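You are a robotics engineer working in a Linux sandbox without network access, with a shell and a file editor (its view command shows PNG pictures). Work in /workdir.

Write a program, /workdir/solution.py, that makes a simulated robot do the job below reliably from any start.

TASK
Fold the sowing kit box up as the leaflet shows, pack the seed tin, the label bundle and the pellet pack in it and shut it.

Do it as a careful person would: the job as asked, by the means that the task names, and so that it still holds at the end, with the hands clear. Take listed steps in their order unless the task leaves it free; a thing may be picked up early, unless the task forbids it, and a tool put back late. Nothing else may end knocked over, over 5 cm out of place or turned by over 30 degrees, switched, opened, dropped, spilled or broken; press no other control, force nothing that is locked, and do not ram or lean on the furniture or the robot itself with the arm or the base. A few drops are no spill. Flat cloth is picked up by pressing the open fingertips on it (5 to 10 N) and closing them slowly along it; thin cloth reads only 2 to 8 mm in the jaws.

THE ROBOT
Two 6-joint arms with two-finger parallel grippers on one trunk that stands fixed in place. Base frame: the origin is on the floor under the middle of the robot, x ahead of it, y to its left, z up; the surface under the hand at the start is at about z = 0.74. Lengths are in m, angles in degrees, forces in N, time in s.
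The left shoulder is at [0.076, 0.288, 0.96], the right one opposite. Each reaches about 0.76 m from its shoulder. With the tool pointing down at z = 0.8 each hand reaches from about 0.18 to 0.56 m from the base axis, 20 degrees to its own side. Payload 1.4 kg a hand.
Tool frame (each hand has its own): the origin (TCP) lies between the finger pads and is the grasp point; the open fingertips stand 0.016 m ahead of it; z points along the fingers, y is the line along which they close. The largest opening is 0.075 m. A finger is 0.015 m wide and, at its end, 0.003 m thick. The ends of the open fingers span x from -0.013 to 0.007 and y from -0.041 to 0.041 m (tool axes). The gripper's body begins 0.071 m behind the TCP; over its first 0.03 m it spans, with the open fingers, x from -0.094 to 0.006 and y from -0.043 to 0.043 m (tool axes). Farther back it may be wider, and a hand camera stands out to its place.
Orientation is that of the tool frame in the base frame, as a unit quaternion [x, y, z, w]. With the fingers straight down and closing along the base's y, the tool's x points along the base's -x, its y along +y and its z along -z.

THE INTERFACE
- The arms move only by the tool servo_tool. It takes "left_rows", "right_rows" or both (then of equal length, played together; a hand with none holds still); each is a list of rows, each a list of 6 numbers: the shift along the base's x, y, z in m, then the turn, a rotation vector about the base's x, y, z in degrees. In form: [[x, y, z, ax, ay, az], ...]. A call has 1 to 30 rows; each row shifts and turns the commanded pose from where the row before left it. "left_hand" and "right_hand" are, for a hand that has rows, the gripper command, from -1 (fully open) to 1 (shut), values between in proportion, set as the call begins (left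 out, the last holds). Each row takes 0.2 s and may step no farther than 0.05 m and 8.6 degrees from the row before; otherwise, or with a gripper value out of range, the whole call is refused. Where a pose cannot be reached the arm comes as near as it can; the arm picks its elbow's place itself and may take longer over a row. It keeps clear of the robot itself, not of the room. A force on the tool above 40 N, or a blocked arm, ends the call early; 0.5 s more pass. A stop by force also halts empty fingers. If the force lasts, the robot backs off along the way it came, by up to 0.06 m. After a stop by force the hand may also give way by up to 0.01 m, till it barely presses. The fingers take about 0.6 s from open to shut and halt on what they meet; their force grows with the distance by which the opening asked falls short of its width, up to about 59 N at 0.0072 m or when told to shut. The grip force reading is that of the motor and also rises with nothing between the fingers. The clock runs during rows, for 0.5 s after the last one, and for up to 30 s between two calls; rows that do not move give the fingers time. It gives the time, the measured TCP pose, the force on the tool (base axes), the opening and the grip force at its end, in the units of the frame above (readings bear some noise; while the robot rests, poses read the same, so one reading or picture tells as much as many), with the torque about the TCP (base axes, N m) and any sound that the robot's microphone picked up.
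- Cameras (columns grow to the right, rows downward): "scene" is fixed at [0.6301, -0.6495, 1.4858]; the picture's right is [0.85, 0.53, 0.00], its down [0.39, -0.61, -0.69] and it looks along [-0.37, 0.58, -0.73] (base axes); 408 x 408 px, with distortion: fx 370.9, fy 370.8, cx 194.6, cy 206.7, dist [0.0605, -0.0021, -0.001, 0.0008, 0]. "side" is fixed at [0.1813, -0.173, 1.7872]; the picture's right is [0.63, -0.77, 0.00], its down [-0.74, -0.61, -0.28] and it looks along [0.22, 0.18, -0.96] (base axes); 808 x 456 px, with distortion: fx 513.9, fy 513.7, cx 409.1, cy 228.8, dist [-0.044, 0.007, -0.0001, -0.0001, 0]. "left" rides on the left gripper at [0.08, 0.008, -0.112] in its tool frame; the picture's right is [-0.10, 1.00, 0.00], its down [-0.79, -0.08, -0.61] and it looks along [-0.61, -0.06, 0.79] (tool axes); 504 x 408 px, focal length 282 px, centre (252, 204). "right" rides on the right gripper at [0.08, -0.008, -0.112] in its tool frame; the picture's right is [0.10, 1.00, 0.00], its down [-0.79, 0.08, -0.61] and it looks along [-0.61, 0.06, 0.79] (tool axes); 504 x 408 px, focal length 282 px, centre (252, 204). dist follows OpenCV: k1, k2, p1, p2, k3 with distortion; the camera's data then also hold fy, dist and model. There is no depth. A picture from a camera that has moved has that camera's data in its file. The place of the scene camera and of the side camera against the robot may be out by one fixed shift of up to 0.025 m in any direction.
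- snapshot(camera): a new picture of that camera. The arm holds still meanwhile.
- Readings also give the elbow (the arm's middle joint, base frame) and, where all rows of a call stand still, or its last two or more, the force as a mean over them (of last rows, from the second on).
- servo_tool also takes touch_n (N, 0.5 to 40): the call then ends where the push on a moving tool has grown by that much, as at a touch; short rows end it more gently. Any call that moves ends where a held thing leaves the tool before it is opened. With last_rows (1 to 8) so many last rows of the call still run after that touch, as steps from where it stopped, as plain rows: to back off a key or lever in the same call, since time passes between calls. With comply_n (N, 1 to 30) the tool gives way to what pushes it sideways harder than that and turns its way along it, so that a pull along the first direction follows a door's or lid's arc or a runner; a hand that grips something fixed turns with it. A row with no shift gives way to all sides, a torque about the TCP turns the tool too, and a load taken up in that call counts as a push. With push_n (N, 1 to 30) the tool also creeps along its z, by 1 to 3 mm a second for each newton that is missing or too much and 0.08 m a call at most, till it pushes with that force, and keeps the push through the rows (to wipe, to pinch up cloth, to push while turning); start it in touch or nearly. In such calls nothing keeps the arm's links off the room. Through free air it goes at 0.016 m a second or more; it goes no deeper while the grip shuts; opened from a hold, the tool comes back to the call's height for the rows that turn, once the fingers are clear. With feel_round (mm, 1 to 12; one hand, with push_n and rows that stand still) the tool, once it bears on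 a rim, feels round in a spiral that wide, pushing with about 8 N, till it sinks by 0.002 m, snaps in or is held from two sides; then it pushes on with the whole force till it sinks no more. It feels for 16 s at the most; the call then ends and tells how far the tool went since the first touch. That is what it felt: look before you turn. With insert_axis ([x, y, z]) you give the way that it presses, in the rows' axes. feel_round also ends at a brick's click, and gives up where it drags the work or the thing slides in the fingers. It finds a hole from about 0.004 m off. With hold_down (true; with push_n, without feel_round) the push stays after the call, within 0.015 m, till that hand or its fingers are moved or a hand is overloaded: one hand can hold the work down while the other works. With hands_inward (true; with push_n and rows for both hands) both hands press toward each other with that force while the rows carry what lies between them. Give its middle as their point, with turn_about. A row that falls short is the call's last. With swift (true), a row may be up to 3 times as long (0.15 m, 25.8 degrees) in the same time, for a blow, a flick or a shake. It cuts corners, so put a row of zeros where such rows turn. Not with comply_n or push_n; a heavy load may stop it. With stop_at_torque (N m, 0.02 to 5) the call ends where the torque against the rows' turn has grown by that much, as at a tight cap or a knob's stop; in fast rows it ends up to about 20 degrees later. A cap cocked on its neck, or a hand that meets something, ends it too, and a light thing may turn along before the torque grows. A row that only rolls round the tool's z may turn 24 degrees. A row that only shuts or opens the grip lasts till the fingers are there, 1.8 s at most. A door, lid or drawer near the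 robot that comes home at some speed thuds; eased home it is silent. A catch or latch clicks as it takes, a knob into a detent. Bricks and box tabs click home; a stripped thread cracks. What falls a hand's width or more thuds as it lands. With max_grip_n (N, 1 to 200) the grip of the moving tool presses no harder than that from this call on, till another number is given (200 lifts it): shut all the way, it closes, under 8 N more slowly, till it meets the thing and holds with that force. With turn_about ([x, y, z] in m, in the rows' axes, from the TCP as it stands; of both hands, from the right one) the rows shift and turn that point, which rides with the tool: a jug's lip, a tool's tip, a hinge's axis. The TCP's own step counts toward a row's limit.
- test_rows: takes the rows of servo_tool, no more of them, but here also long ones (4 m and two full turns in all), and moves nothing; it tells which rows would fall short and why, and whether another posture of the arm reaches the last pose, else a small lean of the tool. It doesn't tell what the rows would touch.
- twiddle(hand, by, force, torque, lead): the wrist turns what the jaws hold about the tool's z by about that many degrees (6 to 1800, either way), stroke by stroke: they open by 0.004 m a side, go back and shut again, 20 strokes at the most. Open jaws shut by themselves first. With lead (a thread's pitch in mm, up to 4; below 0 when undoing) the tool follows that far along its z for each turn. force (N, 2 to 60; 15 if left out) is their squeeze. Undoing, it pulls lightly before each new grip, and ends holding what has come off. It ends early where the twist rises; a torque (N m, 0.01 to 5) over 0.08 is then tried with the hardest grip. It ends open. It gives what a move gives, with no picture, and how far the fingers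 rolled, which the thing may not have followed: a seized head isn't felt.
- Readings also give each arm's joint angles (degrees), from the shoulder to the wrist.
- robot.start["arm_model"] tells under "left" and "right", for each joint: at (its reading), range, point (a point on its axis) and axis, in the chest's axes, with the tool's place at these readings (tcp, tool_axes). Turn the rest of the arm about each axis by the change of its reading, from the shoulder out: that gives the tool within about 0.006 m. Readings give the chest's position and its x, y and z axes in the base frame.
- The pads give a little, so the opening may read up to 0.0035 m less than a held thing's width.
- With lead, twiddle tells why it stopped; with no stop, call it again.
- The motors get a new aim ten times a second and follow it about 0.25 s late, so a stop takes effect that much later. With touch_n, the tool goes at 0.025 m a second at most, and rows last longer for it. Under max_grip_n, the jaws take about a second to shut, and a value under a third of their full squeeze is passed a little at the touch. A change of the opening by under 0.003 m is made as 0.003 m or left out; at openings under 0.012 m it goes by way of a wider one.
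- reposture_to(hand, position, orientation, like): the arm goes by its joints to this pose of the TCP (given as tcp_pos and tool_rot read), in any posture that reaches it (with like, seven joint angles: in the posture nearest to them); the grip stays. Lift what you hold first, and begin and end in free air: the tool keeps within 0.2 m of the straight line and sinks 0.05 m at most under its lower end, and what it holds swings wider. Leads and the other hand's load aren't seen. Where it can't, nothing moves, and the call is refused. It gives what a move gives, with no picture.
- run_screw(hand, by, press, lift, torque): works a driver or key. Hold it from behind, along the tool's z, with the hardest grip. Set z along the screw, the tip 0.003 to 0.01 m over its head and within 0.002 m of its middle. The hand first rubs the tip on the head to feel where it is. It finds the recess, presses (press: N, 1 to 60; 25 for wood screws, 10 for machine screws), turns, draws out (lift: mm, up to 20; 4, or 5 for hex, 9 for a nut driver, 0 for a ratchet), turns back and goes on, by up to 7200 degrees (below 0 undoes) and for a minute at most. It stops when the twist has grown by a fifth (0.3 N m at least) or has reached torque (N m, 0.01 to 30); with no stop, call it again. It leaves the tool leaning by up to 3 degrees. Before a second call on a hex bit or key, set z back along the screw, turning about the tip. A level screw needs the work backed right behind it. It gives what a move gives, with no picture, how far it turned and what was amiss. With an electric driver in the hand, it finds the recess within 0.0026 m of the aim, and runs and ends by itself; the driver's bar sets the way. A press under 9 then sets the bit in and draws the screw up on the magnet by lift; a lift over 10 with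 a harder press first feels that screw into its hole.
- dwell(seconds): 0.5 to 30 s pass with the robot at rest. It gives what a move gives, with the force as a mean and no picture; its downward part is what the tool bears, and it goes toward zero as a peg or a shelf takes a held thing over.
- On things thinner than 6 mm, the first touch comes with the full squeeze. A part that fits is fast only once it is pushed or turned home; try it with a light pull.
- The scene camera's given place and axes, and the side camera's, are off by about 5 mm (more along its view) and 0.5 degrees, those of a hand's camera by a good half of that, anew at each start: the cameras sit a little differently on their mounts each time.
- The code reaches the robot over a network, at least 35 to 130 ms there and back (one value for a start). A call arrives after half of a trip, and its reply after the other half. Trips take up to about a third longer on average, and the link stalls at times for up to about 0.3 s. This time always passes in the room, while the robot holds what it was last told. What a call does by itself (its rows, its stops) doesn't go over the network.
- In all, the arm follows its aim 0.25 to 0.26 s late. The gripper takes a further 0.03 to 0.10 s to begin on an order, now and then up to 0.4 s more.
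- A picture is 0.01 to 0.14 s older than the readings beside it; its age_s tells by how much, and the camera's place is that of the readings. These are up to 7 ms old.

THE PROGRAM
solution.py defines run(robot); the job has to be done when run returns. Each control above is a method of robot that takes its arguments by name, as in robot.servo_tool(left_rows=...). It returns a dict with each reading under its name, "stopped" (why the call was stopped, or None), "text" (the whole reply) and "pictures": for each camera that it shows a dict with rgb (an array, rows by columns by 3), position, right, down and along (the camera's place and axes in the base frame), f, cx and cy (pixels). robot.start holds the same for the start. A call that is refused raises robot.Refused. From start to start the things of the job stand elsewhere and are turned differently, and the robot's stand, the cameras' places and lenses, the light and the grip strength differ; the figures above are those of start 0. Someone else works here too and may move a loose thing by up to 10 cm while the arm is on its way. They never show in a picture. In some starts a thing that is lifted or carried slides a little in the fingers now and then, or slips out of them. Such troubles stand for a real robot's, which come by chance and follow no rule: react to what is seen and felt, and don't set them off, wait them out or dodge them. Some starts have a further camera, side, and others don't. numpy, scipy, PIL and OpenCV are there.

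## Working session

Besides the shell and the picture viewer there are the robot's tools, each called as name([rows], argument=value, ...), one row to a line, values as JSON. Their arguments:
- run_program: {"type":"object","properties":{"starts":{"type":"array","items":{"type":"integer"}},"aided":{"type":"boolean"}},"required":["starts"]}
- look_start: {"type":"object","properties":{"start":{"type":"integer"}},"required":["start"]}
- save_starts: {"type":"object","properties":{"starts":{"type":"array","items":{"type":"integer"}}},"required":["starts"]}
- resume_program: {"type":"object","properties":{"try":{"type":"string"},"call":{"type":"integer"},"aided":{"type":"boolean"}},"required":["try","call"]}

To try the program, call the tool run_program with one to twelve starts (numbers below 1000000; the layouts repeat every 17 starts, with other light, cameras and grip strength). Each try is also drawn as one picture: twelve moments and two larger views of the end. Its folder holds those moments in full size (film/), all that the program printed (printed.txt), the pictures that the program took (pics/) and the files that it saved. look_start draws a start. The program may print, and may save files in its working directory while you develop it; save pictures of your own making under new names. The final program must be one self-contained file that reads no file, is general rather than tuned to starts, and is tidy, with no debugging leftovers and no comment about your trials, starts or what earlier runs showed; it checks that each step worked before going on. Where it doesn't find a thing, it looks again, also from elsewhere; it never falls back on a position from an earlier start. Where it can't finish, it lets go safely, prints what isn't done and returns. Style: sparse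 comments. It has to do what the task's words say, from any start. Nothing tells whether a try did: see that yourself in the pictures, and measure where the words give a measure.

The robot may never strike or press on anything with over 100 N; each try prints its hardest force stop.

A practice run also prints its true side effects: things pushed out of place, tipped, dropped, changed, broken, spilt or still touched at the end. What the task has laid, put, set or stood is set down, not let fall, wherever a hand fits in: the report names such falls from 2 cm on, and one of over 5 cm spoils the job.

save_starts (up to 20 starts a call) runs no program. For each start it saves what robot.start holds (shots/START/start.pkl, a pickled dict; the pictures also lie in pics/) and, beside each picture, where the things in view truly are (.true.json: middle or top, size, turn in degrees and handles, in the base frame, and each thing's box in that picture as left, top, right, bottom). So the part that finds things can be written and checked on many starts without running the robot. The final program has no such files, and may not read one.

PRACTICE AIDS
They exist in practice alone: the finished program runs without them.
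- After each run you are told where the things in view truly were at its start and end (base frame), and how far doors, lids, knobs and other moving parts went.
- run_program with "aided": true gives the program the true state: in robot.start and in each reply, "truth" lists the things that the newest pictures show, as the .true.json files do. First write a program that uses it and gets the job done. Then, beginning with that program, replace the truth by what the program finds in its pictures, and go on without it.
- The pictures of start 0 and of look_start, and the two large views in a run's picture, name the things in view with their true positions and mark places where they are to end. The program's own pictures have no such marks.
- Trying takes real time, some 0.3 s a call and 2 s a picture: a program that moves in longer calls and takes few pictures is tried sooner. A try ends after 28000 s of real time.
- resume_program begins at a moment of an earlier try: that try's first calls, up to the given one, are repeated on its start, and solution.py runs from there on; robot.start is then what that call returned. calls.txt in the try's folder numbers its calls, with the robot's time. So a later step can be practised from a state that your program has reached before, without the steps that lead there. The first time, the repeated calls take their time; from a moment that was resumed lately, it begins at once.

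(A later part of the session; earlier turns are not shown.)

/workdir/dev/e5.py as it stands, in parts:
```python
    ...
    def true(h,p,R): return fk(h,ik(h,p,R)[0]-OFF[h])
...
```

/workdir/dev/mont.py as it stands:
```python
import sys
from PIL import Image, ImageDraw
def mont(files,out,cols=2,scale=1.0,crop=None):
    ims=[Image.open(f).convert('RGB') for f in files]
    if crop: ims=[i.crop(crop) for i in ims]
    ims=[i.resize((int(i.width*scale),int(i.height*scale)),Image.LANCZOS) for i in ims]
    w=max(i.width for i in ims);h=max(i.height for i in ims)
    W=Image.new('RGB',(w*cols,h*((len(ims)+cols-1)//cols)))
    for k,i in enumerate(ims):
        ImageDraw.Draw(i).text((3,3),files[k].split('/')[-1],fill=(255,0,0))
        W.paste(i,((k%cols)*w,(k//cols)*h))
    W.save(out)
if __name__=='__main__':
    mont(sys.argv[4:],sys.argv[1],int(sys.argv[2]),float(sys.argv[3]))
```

```bash
cd /workdir && ./oe | cut -c1-150 | grep -E "^[^#]|[A-Z]=|stopped|out of|box" | tail -26; python dev/mont.py pics/m.png 3 1.0 runs/057_start0/s2.png runs/057_start0/s3.png runs/057_start0/s4.png runs/057_start0/s5.png runs/057_start0/a.png
```

```text
#740 L[0 93 65] w48 f[0 -1 0] R[1 -80 33] w0 f[-1 0 1] BW=71 L=40 LBE=88 RBE=88 | err 21 21 [1 1 -2] slid [12 -5 0] ff [0 -3.3 -0.4] felt [-1.7 0.8 -1
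#741 L[2 79 64] w48 f[1 -2 -2] R[-1 -79 34] w0 f[-1 2 0] BW=78 L=44 LBE=89 RBE=89 box 378 -62 -0.2 | err 25 26 [-2 3 -1] slid [10 -4 0] ff [0 -3.7 -0.
#742 L[2 67 60] w48 f[0 -2 -2] R[-3 -79 34] w0 f[0 0 -1] BW=86 L=46 box 378 -62 -0.1 | err 30 30 [-4 1 -2] slid [8 -4 0] ff [0 -4.3 -1.2] felt [-1.8 0
#743 L[0 61 54] w48 f[-3 -1 -1] R[-1 -80 34] w0 f[0 1 0] BW=90 L=56 LBE=90 RBE=90 box 378 -62 -0.2 | err 37 36 [-1 -1 -1] slid [10 -5 0] ff [0 -4.5 -1
#744 L[0 59 51] w48 f[1 -3 -2] R[-1 -80 34] w0 f[0 2 -1] L=64 | err 40 40 [-1 0 0] slid [10 -4 0] ff [0 -4.5 -2.0] felt [-1.7 0.6 -2.3]
#745 L[0 61 49] w48 f[-2 0 -3] R[-9 -79 34] w0 f[1 3 0] L=65
== box 378 -62 -0.2 FW=89 WT=86 IW=93 BW=90 L=65 LF=60 LS=89 LFE=90 LBE=90 LLW=101 RS=89 RFE=90 RBE=90 RLW=99
#747 R[-3 -117 118] w0 f[-1 0 0]  box 377 -62 -0.2
== box 377 -62 -0.1 FW=89 WT=86 IW=93 BW=90 L=65 LF=60 LS=89 LFE=90 LBE=90 LLW=101 RS=89 RFE=90 RBE=90 RLW=99
#750 L[1 61 49] w48 f[0 1 -3] R[-2 -68 109] w0 f[-1 1 1]  box 377 -62 -0.1 | err 0 0 [1 -1 0] slid [10 -4 0] ff [0 0.3 -0.7] felt [-0.5 -0.5 -0.2]
#751 L[1 61 49] w48 f[-2 0 -1] R[-2 -66 96] w0 f[-1 0 1] L=66 | err 11 15 [2 -1 3] slid [10 -3 0] ff [0 1.5 -1.9] felt [-0.5 -0.6 -0.2]
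#752 L[0 64 47] w48 f[-1 -2 -1] R[-1 -62 87] w0 f[0 2 -1] BW=86 L=74 LF=72 LBE=89 RBE=89 | err 27 27 [1 2 1] slid [9 0 0] ff [0 4.1 -2.6] felt [-0.3 1
#753 L[-1 63 47] w48 f[0 -4 -3] R[1 -55 87] w0 f[-2 8 -2] L=78 LF=86 LLW=100 box 378 -60 0.4 tilt2 | err 40 32 [-3 -1 -7] slid [9 1 0] ff [0 6.6 -1.8]
#754 L[-1 62 47] w48 f[1 -8 -2] R[-1 -55 85] w0 f[-1 8 -3]  box 378 -60 0.9 tilt2 | err 40 36 [-3 -2 -5] slid [8 0 0] ff [0 6.6 -1.8] felt [-0.6 7.5 -
#755 L[-1 61 48] w48 f[0 -8 -3] R[-5 -56 80] w0 f[1 6 -3] LF=95 | err 40 40 [1 -1 0] slid [8 -1 0] ff [0 6.6 -1.8] felt [-0.8 6 -2.8]
== box 378 -60 0.4 tilt1 FW=89 WT=86 IW=93 BW=86 L=77 LF=96 LS=89 LFE=90 LBE=89 LLW=100 RS=89 RFE=90 RBE=89 RLW=99
#757 L[-1 61 46] w48 f[-2 -5 -5] R[-5 -57 66] w0 f[1 6 1] L=80 LF=112 box 377 -60 0.2
#758 L[-1 62 45] w48 f[-2 -5 -9] R[-5 -58 56] w0 f[0 5 1] BW=87 L=83 LF=114
#759 L[-1 61 43] w48 f[1 -7 -9] R[-5 -59 46] w0 f[0 5 1] BW=88 L=86 LF=118 LBE=90 RBE=90
== box 377 -60 0.2 FW=89 WT=86 IW=93 BW=88 L=86 LF=118 LS=89 LFE=90 LBE=90 LLW=100 RS=89 RFE=90 RBE=90 RLW=99
#761 L[-1 62 39] w48 f[0 -1 -7] R[-7 -76 93] w0 f[0 1 1] L=95 LF=85 RS=90 RLW=98 box 376 -63 0.0
== box 376 -63 0.0 FW=89 WT=86 IW=93 BW=88 L=95 LF=85 LS=89 LFE=90 LBE=90 LLW=100 RS=90 RFE=90 RBE=90 RLW=98
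== box 376 -63 0.0 FW=89 WT=86 IW=93 BW=88 L=95 LF=85 LS=89 LFE=90 LBE=90 LLW=100 RS=90 RFE=90 RBE=90 RLW=98
#768 L[-6 76 118] w48 f[-1 0 1] LS=90
== box 376 -63 0.0 FW=89 WT=86 IW=93 BW=88 L=95 LF=85 LS=90 LFE=90 LBE=90 LLW=100 RS=90 RFE=90 RBE=90 RLW=98
== box 376 -63 0.0 FW=89 WT=86 IW=93 BW=88 L=95 LF=85 LS=90 LFE=90 LBE=90 LLW=100 RS=90 RFE=90 RBE=90 RLW=98
```

View /workdir/pics/m.png

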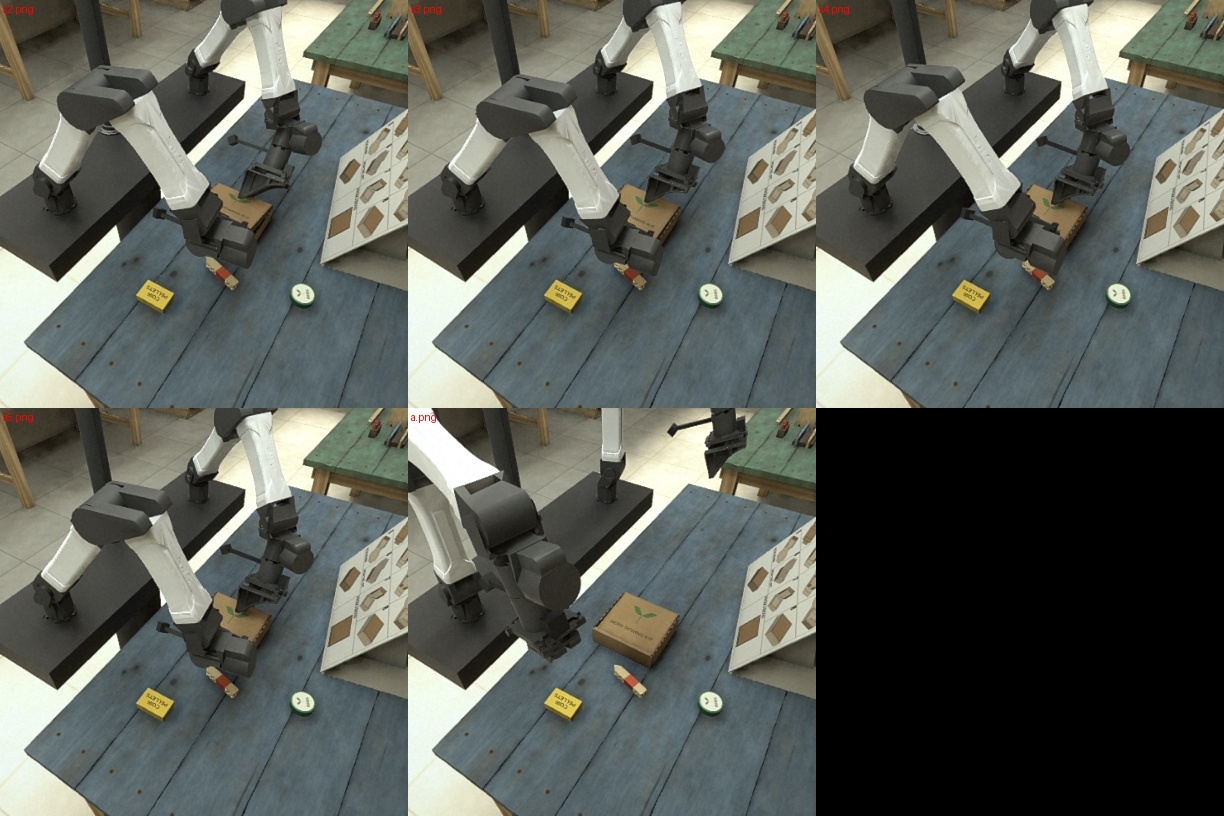

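```bash
cd /workdir && cat dev/fit0.py dev/fit1.py dev/fit2.py dev/top.py dev/dry.py dev/plan.py; sed -n 228,262p src/f_two.py; cat dev/t4.py dev/t8.py dev/t5.py dev/t3.py dev/t9.py
```

```text
import sys,pickle,json;sys.path.insert(0,'dev')
from lib0 import *
from scipy.ndimage import map_coordinates,gaussian_filter
def campose(p):
    R=np.c_[p['right'],p['down'],p['along']];U,_,V=np.linalg.svd(R);return np.array(p['position'],float),U@V
def project(p,P,t,R):
    c=(P-t)@R;x=c[:,0]/c[:,2];y=c[:,1]/c[:,2]
    if 'dist' in p:
        k1,k2,p1,p2,k3=p['dist'];r=x*x+y*y;g=1+k1*r+k2*r*r+k3*r**3
        x,y=x*g+2*p1*x*y+p2*(r+2*x*x),y*g+p1*(r+2*y*y)+2*p2*x*y
    return np.c_[p['f']*x+p['cx'],p.get('fy',p['f'])*y+p['cy']]
def ortho(p,t,R,bp,res=0.00025,z=0.743,X=(-0.15,0.15),Y=(-0.2,0.33)):
    xs=np.arange(*X,res);ys=np.arange(*Y,res)
    Yg,Xg=np.meshgrid(ys,xs)
    P=np.c_[Xg.ravel(),Yg.ravel(),np.zeros(Xg.size)]@rot('z',np.degrees(bp[2])).T+[bp[0],bp[1],z]
    uv=project(p,P,t,R)-0.5
    uv[((P-t)@R)[:,2]<0.01]=-10
    return cv2.remap(p['rgb'],uv[:,0].reshape(Xg.shape).astype('f4'),uv[:,1].reshape(Xg.shape).astype('f4'),cv2.INTER_CUBIC)
if __name__=='__main__':
    L=pickle.load(open('runs/003_start0/log.pkl','rb'));bp=json.load(open('dev/poses.json'))[0]
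    out=[]
    for c,n,r in L:
        if n in('side','l01'):
            p=r['pictures'][c];o=ortho(p,*campose(p),bp,res=0.000333)
            for x in np.arange(-0.14,0.15,0.02): cv2.line(o,(0,int(round((x+0.15)/0.000333))),(2000,int(round((x+0.15)/0.000333))),(255,255,255) if abs(x)>1e-6 else (255,0,0),1)
            for y in np.arange(-0.18,0.33,0.02): cv2.line(o,(int(round((y+0.2)/0.000333)),0),(int(round((y+0.2)/0.000333)),2000),(255,255,255) if abs(y)>1e-6 else (255,0,0),1)
            out.append(o)
    Image.fromarray(np.vstack(out)).save('pics/m.png')
import sys;sys.path.insert(0,'dev')
from fit0 import *
HALF=np.array([(0,-179),(29,-179),(30,-181.5),(62,-181.5),(63,-179),(77,-179),(79.5,-131.5),(79.5,-128),(82.5,-128),(82.5,-75),(85,-75),(85,-135),(118,-135),(129,-115),(129,-74),(131,-74),(131,74),(129,74),(129,110),(118,130),(85,130),(85,75),(81,75),(81,127),(78,127),(78,132),(86,134.5),(95,141),(104,151),(112,163),(118,176),(118,247),(79,262),(79,269),(74,269),(61,310),(0,310)])/1e3
SLOT=np.array([(28,-73),(28,-69),(64,-69),(64,-73)])/1e3
def segs(H,S):
    out=[]
    for poly,closed in((H,0),(S,1)):
        n=len(poly)
        for i in range(n-1+closed):
            a,b=poly[i],poly[(i+1)%n]
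            out.append((a,b));out.append((b*[-1,1],a*[-1,1]))
    return out
def samples(H,S,step=0.004):
    P=[];N=[];I=[]
    for k,(a,b) in enumerate(segs(H,S)):
        L=np.linalg.norm(b-a)
        if L<0.006: continue
        d=(b-a)/L;n=max(1,int((L-0.004)/step))
        for t in (np.arange(n)+0.5)/n:
            P.append(a+d*(0.002+t*(L-0.004)));N.append([d[1],-d[0]]);I.append(k)
    return np.array(P),np.array(N),np.array(I)
def measure(p,t,R,P,N,rng):
    rgb=p['rgb'].astype('f4')
    # t,R camera in box frame (z=0 table)
    z=np.where(((t[:2]-P)*N).sum(1)>0,0.0,TH)
    P3=np.c_[P,z]
    uv=project(p,P3,t,R);T=project(p,P3+np.c_[-N[:,1],N[:,0],0*z]*1e-3,t,R)-uv
    n=np.c_[T[:,1],-T[:,0]];n/=np.linalg.norm(n,axis=1)[:,None]
    o=project(p,P3+np.c_[N,0*z]*1e-3,t,R)-uv;n*=np.sign((o*n).sum(1))[:,None]
    s=np.arange(-rng-3,rng+3.01,0.5)
    G=uv[:,None]+s[None,:,None]*n[:,None]-0.5
    h,w=rgb.shape[:2]
    ok=(G[...,0].min(1)>1)&(G[...,0].max(1)<w-2)&(G[...,1].min(1)>1)&(G[...,1].max(1)<h-2)&(((P3-t)@R)[:,2]>0.02)
    V=cv2.remap(rgb,G[...,0].astype('f4'),G[...,1].astype('f4'),cv2.INTER_LINEAR)
    C=(V[...,0]-V[...,2])/(V[...,0]+V[...,2]+10)
    g=V[:,:-4,0]-V[:,4:,0];g=g[:,4:-4];sc=s[6:-6]
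    good=(C[:,:-12]>0.15)&(C[:,12:]<-0.03)&(V[:,12:,2]>70)
    g=np.where(good,g,0);k=g.argmax(1);i=np.arange(len(k))
    ok&=(g[i,k]>25)&(k>0)&(k<g.shape[1]-1)
    g=V[:,:-4,0]-V[:,4:,0];g=g[:,4:-4];k=np.clip(k,1,g.shape[1]-2)
    a,b,c=g[i,k-1],g[i,k],g[i,k+1];d=np.clip(0.5*(a-c)/(a-2*b+c-1e-6),-1,1)
    return ok,P3,uv+n*(sc[k]+0.5*d)[:,None],n
TH=0.003
def fit(p,t,R,P,N,rngs=(30,20,10,5,3,3)):
    t0,R0=t,R;x=np.zeros(6)
    get=lambda x:(t0+x[:3],Rot.from_rotvec(x[3:]).as_matrix()@R0)
    for rng in rngs:
        ok,P3,m,n=measure(p,*get(x),P,N,rng)
        f=lambda x:np.r_[((project(p,P3[ok],*get(x))-m[ok])*n[ok]).sum(1),x[:3]/0.03,x[3:]/0.15]
        r=least_squares(f,x,loss='cauchy',f_scale=max(0.5,rng/6),x_scale=[.001]*3+[.003]*3);x=r.x
    sd=np.sqrt(np.diag(np.linalg.inv(r.jac.T@r.jac)))*0.5
    return *get(x),ok.sum(),np.median(abs(r.fun[:-6])),sd
if __name__=='__main__':
    L=pickle.load(open('runs/003_start0/log.pkl','rb'));bp=json.load(open('dev/poses.json'))[0]
    B=rot('z',np.degrees(bp[2]));b0=np.array([bp[0],bp[1],0.74])
    P,N,I=samples(HALF,SLOT)
    res=[];CT={};d=pickle.load(open('shots/0/start.pkl','rb'))
    for c in HANDS:
        t,R=campose(d['pictures'][c]);T=Rot.from_quat(d[c+'_tool_rot']).as_matrix();CT[c]=(T.T@(t-d[c+'_tcp_pos']),T.T@R);print(CT[c])
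        q=joints_of(c,d[c+'_joint angles']);print(q,fk(c,q)[0],d[c+'_tcp_pos'],ik(c,np.array(d[c+'_tcp_pos']),T))
    for c,name,r in L:
        p=r['pictures'][c];t,R=campose(p);tb,Rb=B.T@(t-b0),B.T@R
        t1,R1,n,e,sd=fit(p,tb,Rb,P,N)
        res.append((name,p,t1,R1,n,e))
        dR=B@R1@R.T;s=''
        if c in HANDS:
            T=R@CT[c][1].T;tcp=t-T@CT[c][0]
            s=f"tcp {np.round((B@t1+b0+dR@(tcp-t)-tcp)*1e3,1)} toolrot {np.round(T.T@rv(dR),1)} q {np.round(ik(c,tcp,T)[0])}"
        print(name,n,round(e,2),np.round((B@t1+b0-t)*1e3,1),s,'sd',np.round(sd[:3]*1e3,1))
    pickle.dump(res,open('dev/res.pkl','wb'))
import sys;sys.path.insert(0,'dev')
from fit1 import *
import fit1
L=pickle.load(open('runs/003_start0/log.pkl','rb'));bp=json.load(open('dev/poses.json'))[0]
res={r[0]:r for r in pickle.load(open('dev/res.pkl','rb'))}
B=rot('z',np.degrees(bp[2]));b0=np.array([bp[0],bp[1],0.74])
CT={};d=pickle.load(open('shots/0/start.pkl','rb'))
for c in HANDS:
    t,R=campose(d['pictures'][c]);T=Rot.from_quat(d[c+'_tool_rot']).as_matrix();CT[c]=(T.T@(t-d[c+'_tcp_pos']),T.T@R)
P,N,I=samples(HALF,SLOT)
V=[]
for c,name,r in L:
    if c not in HANDS or name in('l13','l14','r06'): continue
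    p=r['pictures'][c];t,R=campose(p);T=R@CT[c][1].T;tcp=t-T@CT[c][0];q=ik(c,tcp,T)[0]
    ok,P3,m,n=measure(p,res[name][2],res[name][3],P,N,3)
    V.append((c,name,p,q,ok,P3,m,n))
ns=I.max()//2+1
# each segment: offset at both ends
SG=segs(HALF,SLOT);U=np.array([np.linalg.norm(P[i]-SG[I[i]][I[i]%2])/np.linalg.norm(SG[I[i]][0]-SG[I[i]][1]) for i in range(len(P))])
def cam(c,q,x):
    p,T=fk(c,q+x[:6]);return p+T@(CT[c][0]+x[6:9]/1e3),T@Rot.from_rotvec(np.radians(x[9:12])).as_matrix()@CT[c][1]
nv=len(V)
def f(x,split=False):
    out=[];o=x[24:24+2*ns].reshape(ns,2)/1e3;off=o[I//2,0]*(1-U)+o[I//2,1]*U;e=x[24+2*ns:].reshape(nv,6)
    for k,(c,name,p,q,ok,P3,m,n) in enumerate(V):
        t,R=cam(c,q+e[k],x[:12] if c=='left' else x[12:24])
        Q=P3+np.c_[N*off[:,None],0*off]
        out.append(((project(p,Q[ok],B.T@(t-b0),B.T@R)-m[ok])*n[ok]).sum(1)/0.3)
    if split: return out
    pr=np.tile([3]*6+[3]*3+[0.4]*3,2)
    return np.r_[np.concatenate(out),x[:24]/pr,x[24:24+2*ns]/4,e.ravel()/0.15]
x=least_squares(f,np.zeros(24+2*ns+6*nv),loss='soft_l1').x
print(np.round(x[:24].reshape(2,12),2))
e=x[24+2*ns:].reshape(nv,6)
for v,r,ee in zip(V,f(x,True),e): print(v[1],np.round(np.median(abs(r))*0.3,2),np.round(ee,2),np.round(v[3]))
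o=x[24:24+2*ns].reshape(ns,2)
for k in sorted(set(I//2)):
    a,b=SG[2*k];dd=unit(b-a);n=np.array([dd[1],-dd[0]]);print(np.round(a*1e3+n*o[k,0],1),np.round(b*1e3+n*o[k,1],1),sum((v[4]&(I//2==k)).sum() for v in V))
import sys;sys.path.insert(0,'dev')
from fit0 import *
res=0.0035
tiles=[]
for s in range(17):
    st=pickle.load(open(f'shots/{s}/start.pkl','rb'));p=st['pictures']['side'];t,R=campose(p)
    xs=np.arange(0.95,0.0,-res);ys=np.arange(0.7,-0.5,-res)
    Y,X=np.meshgrid(ys,xs);P=np.c_[X.ravel(),Y.ravel(),np.full(X.size,0.74)]
    uv=project(p,P,t,R)-0.5
    o=cv2.remap(p['rgb'],uv[:,0].reshape(X.shape).astype('f4'),uv[:,1].reshape(X.shape).astype('f4'),cv2.INTER_LINEAR)
    for x in (0.2,0.4,0.6):
        for y in (-0.3,0,0.3): cv2.circle(o,(int((0.7-y)/res),int((0.95-x)/res)),2,(255,0,0),-1)
    cv2.putText(o,str(s),(4,18),0,0.6,(255,255,0),2);tiles.append(o)
tiles+= [tiles[0]*0]*3
Image.fromarray(np.vstack([np.hstack(tiles[i*5:i*5+5]) for i in range(4)])).save('pics/m.png')
import sys,pickle,json,glob,os
import numpy as np
from scipy.spatial.transform import Rotation as Rot
src=open('/workdir/solution.py').read()
s=int(sys.argv[1]) if len(sys.argv)>1 else 0
seen=set()
class Mock:
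    class Refused(Exception): pass
    def __init__(m):
        m.start=pickle.load(open(f'/workdir/shots/{s}/start.pkl','rb'));th={}
        for f in glob.glob(f'/workdir/shots/{s}/pics/*.true.json'):
            for t in json.load(open(f))['things']: th[t['name']]=t
        if G['STATE']: m.start.update(G['STATE']['reading']);th={('sowing kit box '+k if k in G['PANELS'] else k):v for k,v in G['STATE']['truth'].items()}
        m.start['truth']=list(th.values());m.r={k:v for k,v in m.start.items()};m.n=0
        m.aim={h:(np.array(m.r[h+'_tcp_pos']),Rot.from_quat(m.r[h+'_tool_rot']).as_matrix()) for h in('left','right')}
        if G['STATE']: m.aim=dict(G['STATE']['aim'])
    def servo_tool(m,**k):
        m.n+=1;r=dict(m.r)
        for h in('left','right'):
            if h+'_rows' not in k: continue
            if h+'_hand' in k: r[h+'_width']=max((1-k[h+'_hand'])/2*0.075,0.0) if k[h+'_hand']<1 or k.get('max_grip_n',200)==200 else 0.003
            p,R=m.aim[h]
            for row in k[h+'_rows']:
                assert np.linalg.norm(row[:3])<=0.05 and np.linalg.norm(row[3:])<=8.6
                p=p+row[:3];R=Rot.from_rotvec(row[3:],degrees=True).as_matrix()@R
                q,mg=G['ik'](h,p,R)
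                if mg<0 and (m.n,h) not in seen: seen.add((m.n,h));print('row out of reach, call',m.n,h,np.round(q),round(mg,1))
            m.aim[h]=p,R;off=G['OFF0'][h] if 'OFF0' in G else 0;qa=q+off;qt=qa.copy()
            tips=np.array([[0.0015,sg*(r[h+'_width']/2+0.001),0.016] for sg in(1,-1)]);F=np.zeros(2)
            for it in range(200):
                pp,RR=G['fk'](h,qt);z=(pp+tips@RR.T)[:,2]
                if it==0 and z.min()>0.743: break
                F=np.maximum(F+(0.743-z)*60,0)
                qt=0.5*qt+0.5*(qa+np.degrees(sum(G['jacobian'](h,qt,t)[2]*f for t,f in zip(tips,F))/G['STIFFNESS']))
            pp,RR=G['fk'](h,qt-off);r[h+'_tcp_pos']=list(pp);r[h+'_tool_rot']=list(Rot.from_matrix(RR).as_quat());r[h+'_force']=[0,0,F.sum()]
            r[h+'_grip_force']=10
        m.r=r;return r
    def reposture_to(m,hand,position,orientation):
        m.aim[hand]=np.array(position),Rot.from_quat(orientation).as_matrix();return m.servo_tool(**{hand+'_rows':[[0]*6]})
    def snapshot(m,camera): m.n+=1;return {'stopped':None,'pictures':{camera:m.start['pictures'][camera]},'truth':m.start['truth']}
    def dwell(m,seconds): m.n+=1;return m.r
os.makedirs('/tmp/dry',exist_ok=True);os.chdir('/tmp/dry')
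G={'__name__':'sol','MOCK':True};exec(compile(src,'solution.py','exec'),G);m=Mock();G['run'](m);print('dry ok, calls',m.n)
"""Offline planning helpers: exec the sources with a fake robot."""
import glob,pickle,sys,time
import numpy as np
G={'__name__':'sol','MOCK':True,'STATE_BYTES':None}
src=''.join(open(f).read() for f in sorted(glob.glob('/workdir/src/*.py')))+open('/workdir/dev/shim.py').read()
exec(compile(src,'src','exec'),G);globals().update({k:v for k,v in G.items() if not k.startswith('__')})
LOG=[]
G['say']=lambda *a:LOG.append(' '.join(map(str,a)))
class Planned(Exception): pass
def planner(box,leaflet=((0.616,-0.056),(0.530,0.362))):
    class R: start=pickle.load(open('/workdir/shots/0/start.pkl','rb'))
    job=Job(R());job.box=box;job.leaflet=Leaflet(vec(*leaflet[0],TABLE),vec(*leaflet[1],TABLE))
    def stop(*a,**k): raise Planned
    job.take_hold=job.let_go=stop
    pair=job.pair
    def spy(*a,**k):
        r=pair(*a,**k);LOG.append(f'score {r[2]:.1f}');return r
    job.pair=spy
    return job
def attempt(box,fn,*a,**k):
    LOG.clear();job=planner(box,**k);t=time.time()
    try: getattr(job,fn)(*a)
    except Planned: pass
    except Trouble as e: LOG.append('NO')
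    return ' '.join(LOG)+f' ({time.time()-t:.1f}s)'
TRAY=dict(left_side=89,right_side=89,left_front_ear=90,right_front_ear=90,left_back_ear=85,right_back_ear=85,front_wall=90,wall_top=88,inner_wall=92)
def why(box,fn,*a):
    job=planner(box)
    def pair(works,spots,states,press,push,what):
        for w in sorted(works,key=lambda w:w[1]-worth(w[0]))[:8]: print('  work room %.1f cost %.1f'%w[:2],[x for x in w[6] if np.ndim(x)==0])
        for h in HANDS:
            f=job.stances(h,spots,states,press);print('  stances',h,len(f),[(round(x[0],1),fmt(box.local(x[2][1])*1e3,0),fmt(-x[2][2][:,2]@box.axes,2)) for x in f[:3]])
            ws=sorted([w for w in works if w[2]!=h],key=lambda w:w[1]-worth(w[0]))[:4]
            for w in ws:
                if f:
                    g=sphere_gap(arm_spheres(w[2],w[3],w[5])[:,None],arm_spheres(h,vec(*[x[1] for x in f]),0)[None]);i=np.argmax(g.min(0));print('     gaps',fmt(g[:,i]*1e3,0))
        raise Planned
    job.pair=pair
    try: getattr(job,fn)(*a)
    except Planned: pass
        self.take_hold(stance, hand, q, 0.04)
        angles = np.linspace(self.box.angles[name], bend, 61)
        states, places, rolls, points, widths, forces = self.wall_path(name, angles, spot, last_roll)
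        R, point = self.astride_tool(out, rolls, points, flip, lean)
        self.come_to(hand, places[0] + 0.01 * self.box.axes @ out, R[0], point[0], widths[0])
        at = self.follow(hand, places, R, point, forces, widths, limit=27)
        back = np.flatnonzero((angles > min(rest_after(angles[at]) - 15, angles[at] - 8)) & (angles <= angles[at]))[::-4]
        self.leave(hand, places[back], R[back], point[back], 0.04)
        self.box.angles[name] = max(rest_after(angles[at]), self.box.angles[name])

    def come_to(self, hand, place, R, point, width):
        self.travel(hand, solve(hand, place + self.slid() + 0.06 * EZ, R, point), width)
        self.arms.settle(hand, place + self.slid(), R, point, 0.003)

    def leave(self, hand, places, R, point, width=None):
        path = [solve(hand, p + self.slid(), r, c) for p, r, c in zip(places, R, point)]
        self.bear(hand, path + [solve(hand, places[-1] + self.slid() + 0.055 * EZ, R[-1], point[-1])], np.zeros(3), width, step=0.02)

    def front(self, wall, over):
        top = np.interp(over, (0, 120, 180), (0, 25, 65))
        return self.box.but(front_wall=wall, wall_top=top, inner_wall=over - top)

    def raise_front(self, holds):
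        arms, angles = self.arms, self.box.angles
        first, begun = angles['front wall'], angles['wall top'] + angles['inner wall']
        wall = np.linspace(first, 92, 61)
        states = [self.front(a, np.interp(a, (first, first + 12, 92), (begun, max(begun, 42), max(begun, 58)))) for a in wall]
        rolls, widths = 0 * wall - 25, 0 * wall + 0.04
        places, points, edges, _ = self.edge_path('inner wall', states, 0, rolls, widths, np.interp(wall, (40, 70), (0.026, 0.018)))
        forces = vec(*[0.8 * self.pushing(s, FRONT, p) for s, p in zip(states, edges)])
        path = [a[::10] for a in (states, places, rolls, points, widths, forces)]
        (hand, flip, lean, q), stance, _ = self.pair(self.astride_works(-EY, *path, FRONT), holds, path[0], 14, forces[30], 'the front wall')
        say('front', hand, flip, lean, 'hold', stance[0], fmt(self.box.local(stance[1]) * 1e3), fmt(-stance[2][:, 2] @ self.box.axes, 2))
        self.take_hold(stance, hand, q, 0.04)
        R, point = self.astride_tool(-EY, rolls, points, flip, lean)
def run(robot):
    spy,job=aided_job(robot)
    self=job;arms=job.arms
    holds=[(0,0.04),(0.03,0.04),(-0.03,0.04),(0,0.1)]
    spot=0
    path = [a[::10] for a in self.roll_path(spot)]
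    works=[(w[0],w[1]*4,*w[2:]) for w in self.astride_works(-EY, *path, FRONT + ['left front ear', 'right front ear', 'base'])]
    (hand, flip, lean, q), stance, total = self.pair(works, holds, path[0], 14, path[5][3], 'the front wall')
    states, places, rolls, points, widths, forces = self.roll_path(spot)
    say('roll', round(total, 1), hand, flip, lean, spot, 'hold', stance[0], fmt(self.box.local(stance[1]) * 1e3), fmt(widths[::5] * 1e3, 0))
    self.take_hold(stance, hand, q, 0.04)
    R, point = self.astride_tool(-EY, rolls, points, flip, lean)
    self.come_to(hand, places[0] - 0.014 * self.box.axes[:, 1] + 0.004 * EZ, R[0], point[0], widths[0])
    at = self.follow(hand, places, R, point, forces, widths, limit=20, max_grip_n=22)
    say('jaws', arms.jaws(hand, 0.004, 22), arms.reading[hand + '_grip_force'])
    spy.photo('scene','a');spy.photo(hand,'b');spy.photo(OTHER[hand],'c')
def run(robot):
    spy,job=aided_job(robot)
    self=job;arms=job.arms;hand='right'
    def tell(w):
        for c in ('side','right','scene'):
            spy.snapshot(c)
            if 'wall top' in spy.fresh and 'inner wall' in spy.fresh: break
        else: w+=' STALE'
        a={n:spy.truth[n]['now'] for n in FRONT}
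        b=job.box.bent(a);R,t=b.frames()['inner wall']
        say(w,c,fmt(a.values()),'tab',fmt(b.local(R@vec(0,-0.1808,0.0015)+t)*1e3,2))
    p,R=arms.pose(hand);here=arms.point(hand,NOSE)
    self.leave(hand,here[None]+0.02*EZ,R[None],NOSE[None])
    self.let_go();self.park('left');tell('free')
    box=job.box
    place=box.world(vec(0,-0.072,0.052));opts=[]
    for h in HANDS:
        for az,tilt,spin in zip(*grid(range(0,360,45),(0,10,20),(90,270))):
            R=box.axes@leaning(az,tilt,spin)
            q,m=ik(h,place-R@NOSE,R)
            opts.append((0.3*tilt+max(25-most_press(h,q,NOSE),0),h,q,m,dict(width=0,box=box,skip=FRONT+['left front ear','right front ear']),(h,R)))
    h,R=self.choose(opts,'top');say(h,fmt(-R[:,2]@box.axes,2),fmt(R[:,0]@box.axes,2))
    self.park(OTHER[h])
    self.hold(h,place,R,NOSE,6);tell('6')
    for f in (10,15,20,26):
        arms.move(h, pressing(h, self.holder[1], R, NOSE, f), step=0.012);tell(str(f))
    self.let_go();self.park(h);tell('free');robot.dwell(seconds=10);spy.n+=1;tell('later')
def run(robot):
    spy,job=aided_job(robot)
    def lift(name,spots,least=13):
        for i in range(5):
            if job.box.angles[name]>least: break
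            job.lift_edge(name,spots)
            if MOCK: job.box.angles[name]=20
            else: job.see()
    lift('left side',[0,0.03,-0.03]); lift('right side',[0,0.03,-0.03])
    for name,s in (('left side',-1),('right side',1)):
        job.fold_over(name,168,[0,0.03,-0.03],[(s*x,y) for y in (0.03,-0.03,0.06,-0.06,0.1,-0.1) for x in (-0.01,-0.04)])
        if not MOCK: job.see()
    job.let_go();job.park('left');job.park('right');job.see()
def run(robot):
    spy,job=aided_job(robot)
    def see(**k):
        if MOCK: job.box=job.box.but(**k)
        else: job.see()
    if MOCK: job.box=Box(.399,.089,15.9).but(left_side=86,right_side=89,left_front_ear=-28,left_back_ear=-28,right_front_ear=-17,right_back_ear=-17)
    say('STAGE lift')
    for i in range(5):
        if job.box.angles['inner wall']+job.box.angles['wall top']>11: break
        job.lift_edge('inner wall',[0,0.02,-0.02]); see(inner_wall=16)
    for name in ('left front ear','right front ear'):
        job.fold_ear(name,155,[(0,0.06),(0,0.1),(0,0.15),(0,0.2)]); see()
    for name in ('left back ear','right back ear'):
        job.fold_ear(name,155,[(0,-0.1),(0,-0.15)]); see()
    spots=[(0,0.04),(0.03,0.04),(-0.03,0.04)]
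    for name in ('left side','right side'):
        if job.box.angles[name]<84: job.right_side(name,spots+[(0,0.1),(0,0.15),(0,-0.1)]); see()
    say('STAGE raise')
    job.raise_front(spots); see()
    say('STAGE roll')
    job.roll_front(spots); see()
    job.let_go();job.park('left');job.park('right');job.see()
def run(robot):
    spy,job=aided_job(robot)
    def see(**k):
        if MOCK: job.box=job.box.but(**k)
        else: job.see()
    say('STAGE fold')
    for name,s in (('left lid wing',-1),('right lid wing',1)):
        job.fold_over(name,172,[-s*0.013,s*0.012,-s*0.04],[(s*x,y) for y in (0.135,0.16,0.11) for x in (-0.06,-0.035,0.0)]);see()
    job.fold_over('lid flap',120,[0,0.03,-0.03],[(0,0.14),(0,0.16),(0,0.11)]);see()
    job.let_go();job.park('left');job.park('right');job.see()
    spy.photo('scene','a')
```

```bash
cd /workdir && python dev/top.py; python - <<'E'
import json,glob,pickle,numpy as np
for s in range(17):
    th={}
    for f in glob.glob(f'shots/{s}/pics/*.true.json'):
        for t in json.load(open(f))['things']: th[t['name']]=t
    st=pickle.load(open(f'shots/{s}/start.pkl','rb'))
    f=lambda n:(np.round(th[n]['centre'][:2],3).tolist(),round(th[n]['yaw'])) if n in th else None
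    print(s,f('leaflet'),f('seed tin'),f('label bundle'),f('pellet pack'),np.round(st['pictures']['scene']['position'],2),list(st['pictures']))
print(th['leaflet'])
E
```

```text
0 None ([0.613, -0.158], 118) ([0.431, -0.2], -17) ([0.342, -0.332], -178) [ 0.63 -0.65  1.49] ['scene', 'right', 'left', 'side']
1 None ([0.519, -0.279], 110) ([0.606, -0.052], 156) ([0.474, -0.129], -116) [-0.02  0.85  1.78] ['scene', 'right', 'left', 'side']
2 None ([0.505, -0.062], -78) ([0.299, -0.031], 66) ([0.428, -0.035], 77) [0.06 0.82 1.39] ['scene', 'right', 'left', 'side']
3 None ([0.45, -0.058], 179) ([0.359, -0.134], -114) ([0.453, -0.212], 128) [ 0.08 -0.46  1.7 ] ['scene', 'right', 'left', 'side']
4 None ([0.64, -0.06], 154) ([0.54, -0.19], 154) ([0.535, -0.094], -54) [0.14 0.78 1.35] ['scene', 'right', 'left', 'side']
5 None ([0.501, -0.011], 158) ([0.571, -0.135], -155) ([0.341, -0.144], 63) [-0.06  0.76  1.41] ['scene', 'right', 'left', 'side']
6 None ([0.719, -0.104], 8) ([0.641, -0.238], 179) ([0.483, -0.146], -46) [0.28 0.71 1.51] ['scene', 'right', 'left', 'side']
7 None ([0.537, -0.134], -30) ([0.623, -0.007], 121) ([0.453, 0.057], -16) [ 0.05 -0.44  1.71] ['scene', 'right', 'left', 'side']
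8 None ([0.494, 0.183], 12) ([0.395, -0.089], 75) ([0.293, -0.036], -24) [ 0.33 -0.54  1.59] ['scene', 'right', 'left', 'side']
9 None ([0.527, -0.131], -91) ([0.298, -0.073], 77) ([0.44, -0.049], 77) [-0.33  0.89  1.55] ['scene', 'right', 'left', 'side']
10 None ([0.634, -0.216], -161) ([0.637, 0.006], 128) ([0.499, -0.116], -159) [-0.01 -0.4   1.6 ] ['scene', 'right', 'left', 'side']
11 None ([0.539, -0.292], -161) ([0.597, -0.148], 162) ([0.469, -0.144], -174) [0.16 1.04 1.56] ['scene', 'right', 'left', 'side']
12 None ([0.378, -0.208], -127) ([0.566, -0.202], 37) ([0.691, -0.197], 155) [0.04 0.77 1.34] ['scene', 'right', 'left', 'side']
13 None ([0.531, -0.086], 12) ([0.753, -0.137], -131) ([0.559, -0.287], -12) [0.37 0.64 1.6 ] ['scene', 'right', 'left', 'side']
14 None ([0.469, 0.04], 39) ([0.56, 0.085], 89) ([0.301, -0.016], 167) [0.23 0.79 1.54] ['scene', 'right', 'left', 'side']
15 None ([0.293, -0.179], -11) ([0.535, -0.165], -136) ([0.424, -0.254], 29) [0.25 0.71 1.44] ['scene', 'right', 'left', 'side']
16 None ([0.546, -0.12], -90) ([0.344, -0.275], 112) ([0.564, -0.232], 14) [0.05 0.63 1.34] ['scene', 'right', 'left', 'side']Traceback (most recent call last):
  File "<stdin>", line 9, in <module>
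KeyError: 'leaflet'
```

View /workdir/pics/m.png

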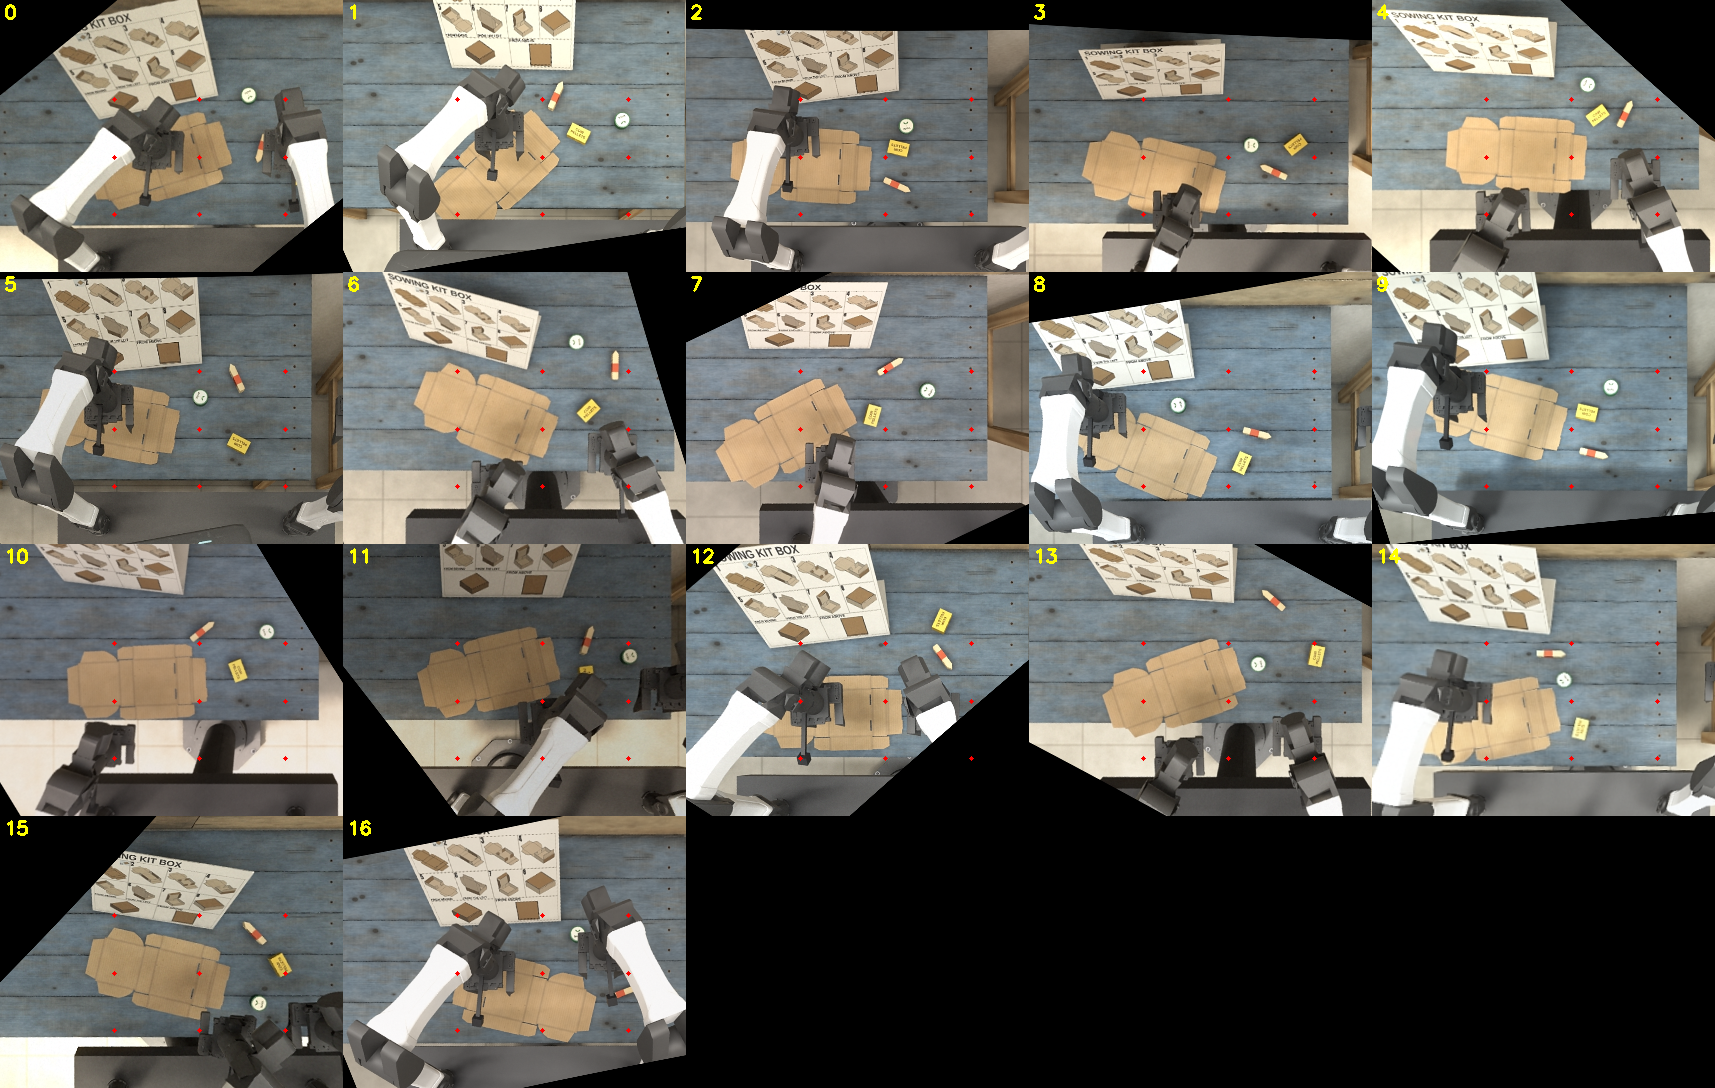

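```bash
cd /workdir && ls runs/003_start0 runs/043_start0 | tr '\n' ' '; python dev/mont.py pics/m.png 3 1.0 runs/003_start0/l01.png runs/003_start0/l05.png runs/003_start0/r03.png runs/043_start0/b.png runs/043_start0/c.png shots/13/pics/000_left.png; python dev/fit2.py | head -24
```

```text
runs/003_start0: calls.txt film film.png l00.png l01.png l02.png l03.png l04.png l05.png l06.png l07.png l08.png l09.png l10.png l11.png l12.png l13.png l14.png l15.png log.pkl pics printed.txt r00.png r01.png r02.png r03.png r04.png r05.png r06.png r07.png r08.png scene.png side.png solution.py  runs/043_start0: a.png b.png c.png calls.txt film film.png log.pkl out.txt pics printed.txt solution.py states.pkl [[-0.6  -0.09  0.01 -0.27  2.12 -2.8   0.74 -2.92 -0.52  0.17 -0.03  0.12]
 [ 0.29  0.12  0.14  0.64 -1.96 -2.59 -1.63 -3.49  2.97 -0.19  0.15  0.13]]
l00 0.1 [-0.54  0.03 -0.07 -0.08  0.24  0.53] [-33.  28.  69.  87.  -3.  33.]
l01 0.09 [ 0.14 -0.21 -0.03 -0.13 -0.73 -0.18] [-6. 14. 88. 83. -1.  6.]
l02 0.1 [ 0.04 -0.12 -0.11  0.   -0.66 -0.04] [  1.  24. 109.  51.  -2.  19.]
l03 0.05 [ 0.01 -0.01 -0.11 -0.23 -0.51  0.04] [ 1. 36. 96. 52. -2. 19.]
l04 0.07 [ 0.13 -0.02 -0.08 -0.13 -0.08  0.11] [-15.  43.  84.  57.  -3.  35.]
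l05 0.1 [ 0.2   0.29  0.05 -0.02  0.11  0.01] [-35.  74.  20.  86.  -1.  36.]
l06 0.07 [ 0.26  0.09  0.04  0.03  0.18 -0.05] [-42.  46.  79.  59.  -4.  44.]
l07 0.1 [-0.18 -0.08  0.   -0.04  0.01  0.22] [-27.  25. 115.  45.  -3.  28.]
l08 0.08 [ 0.01  0.01  0.03 -0.01 -0.    0.06] [-32.  29.  88.  54.  -5. -26.]
l09 0.09 [0.09 0.18 0.02 0.01 0.17 0.07] [-44.  45.  73.  58.  -9. -64.]
l10 0.11 [-0.04 -0.13 -0.    0.37 -0.48 -0.02] [-14.  19. 103.  55.   9.  75.]
l11 0.09 [-0.06  0.06  0.14  0.08  0.11 -0.35] [-35.  15. 120.  11.  21.  30.]
l12 0.09 [-0.16  0.05 -0.01  0.18  0.08 -0.37] [-27.  25. 130. -14.  -9.  -9.]
l15 0.11 [-0.22 -0.05  0.14  0.09  0.04 -0.03] [-29.  29.  89.  54.   4.  31.]
r00 0.11 [ 0.15 -0.17 -0.03 -0.    0.04 -0.09] [ 37.  30.  62.  87.   0. -13.]
r01 0.08 [-0.09  0.01 -0.04 -0.06 -0.01  0.01] [ 40.  43.  63.  73.   0. -15.]
r02 0.11 [-0.09  0.08  0.01 -0.01  0.03 -0.11] [45. 42. 67. 72.  0. 39.]
r03 0.1 [ 0.06 -0.03 -0.01  0.    0.01  0.03] [ 36.  36.  76.  68.  -0. -71.]
r04 0.09 [-0.02 -0.01  0.07  0.22  0.05  0.23] [42. 30. 88. 32.  1. -3.]
r05 0.1 [ 0.01  0.08  0.12  0.19 -0.09  0.29] [47. 43. 86. 21. -1. -7.]
r07 0.1 [-0.19  0.2  -0.06 -0.29 -0.16 -0.07] [49. 48. 71. 76.  1. -9.]
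r08 0.12 [ 0.18 -0.18 -0.03 -0.05  0.07 -0.09] [ 37.  30.  62.  88.   0. -13.]
```

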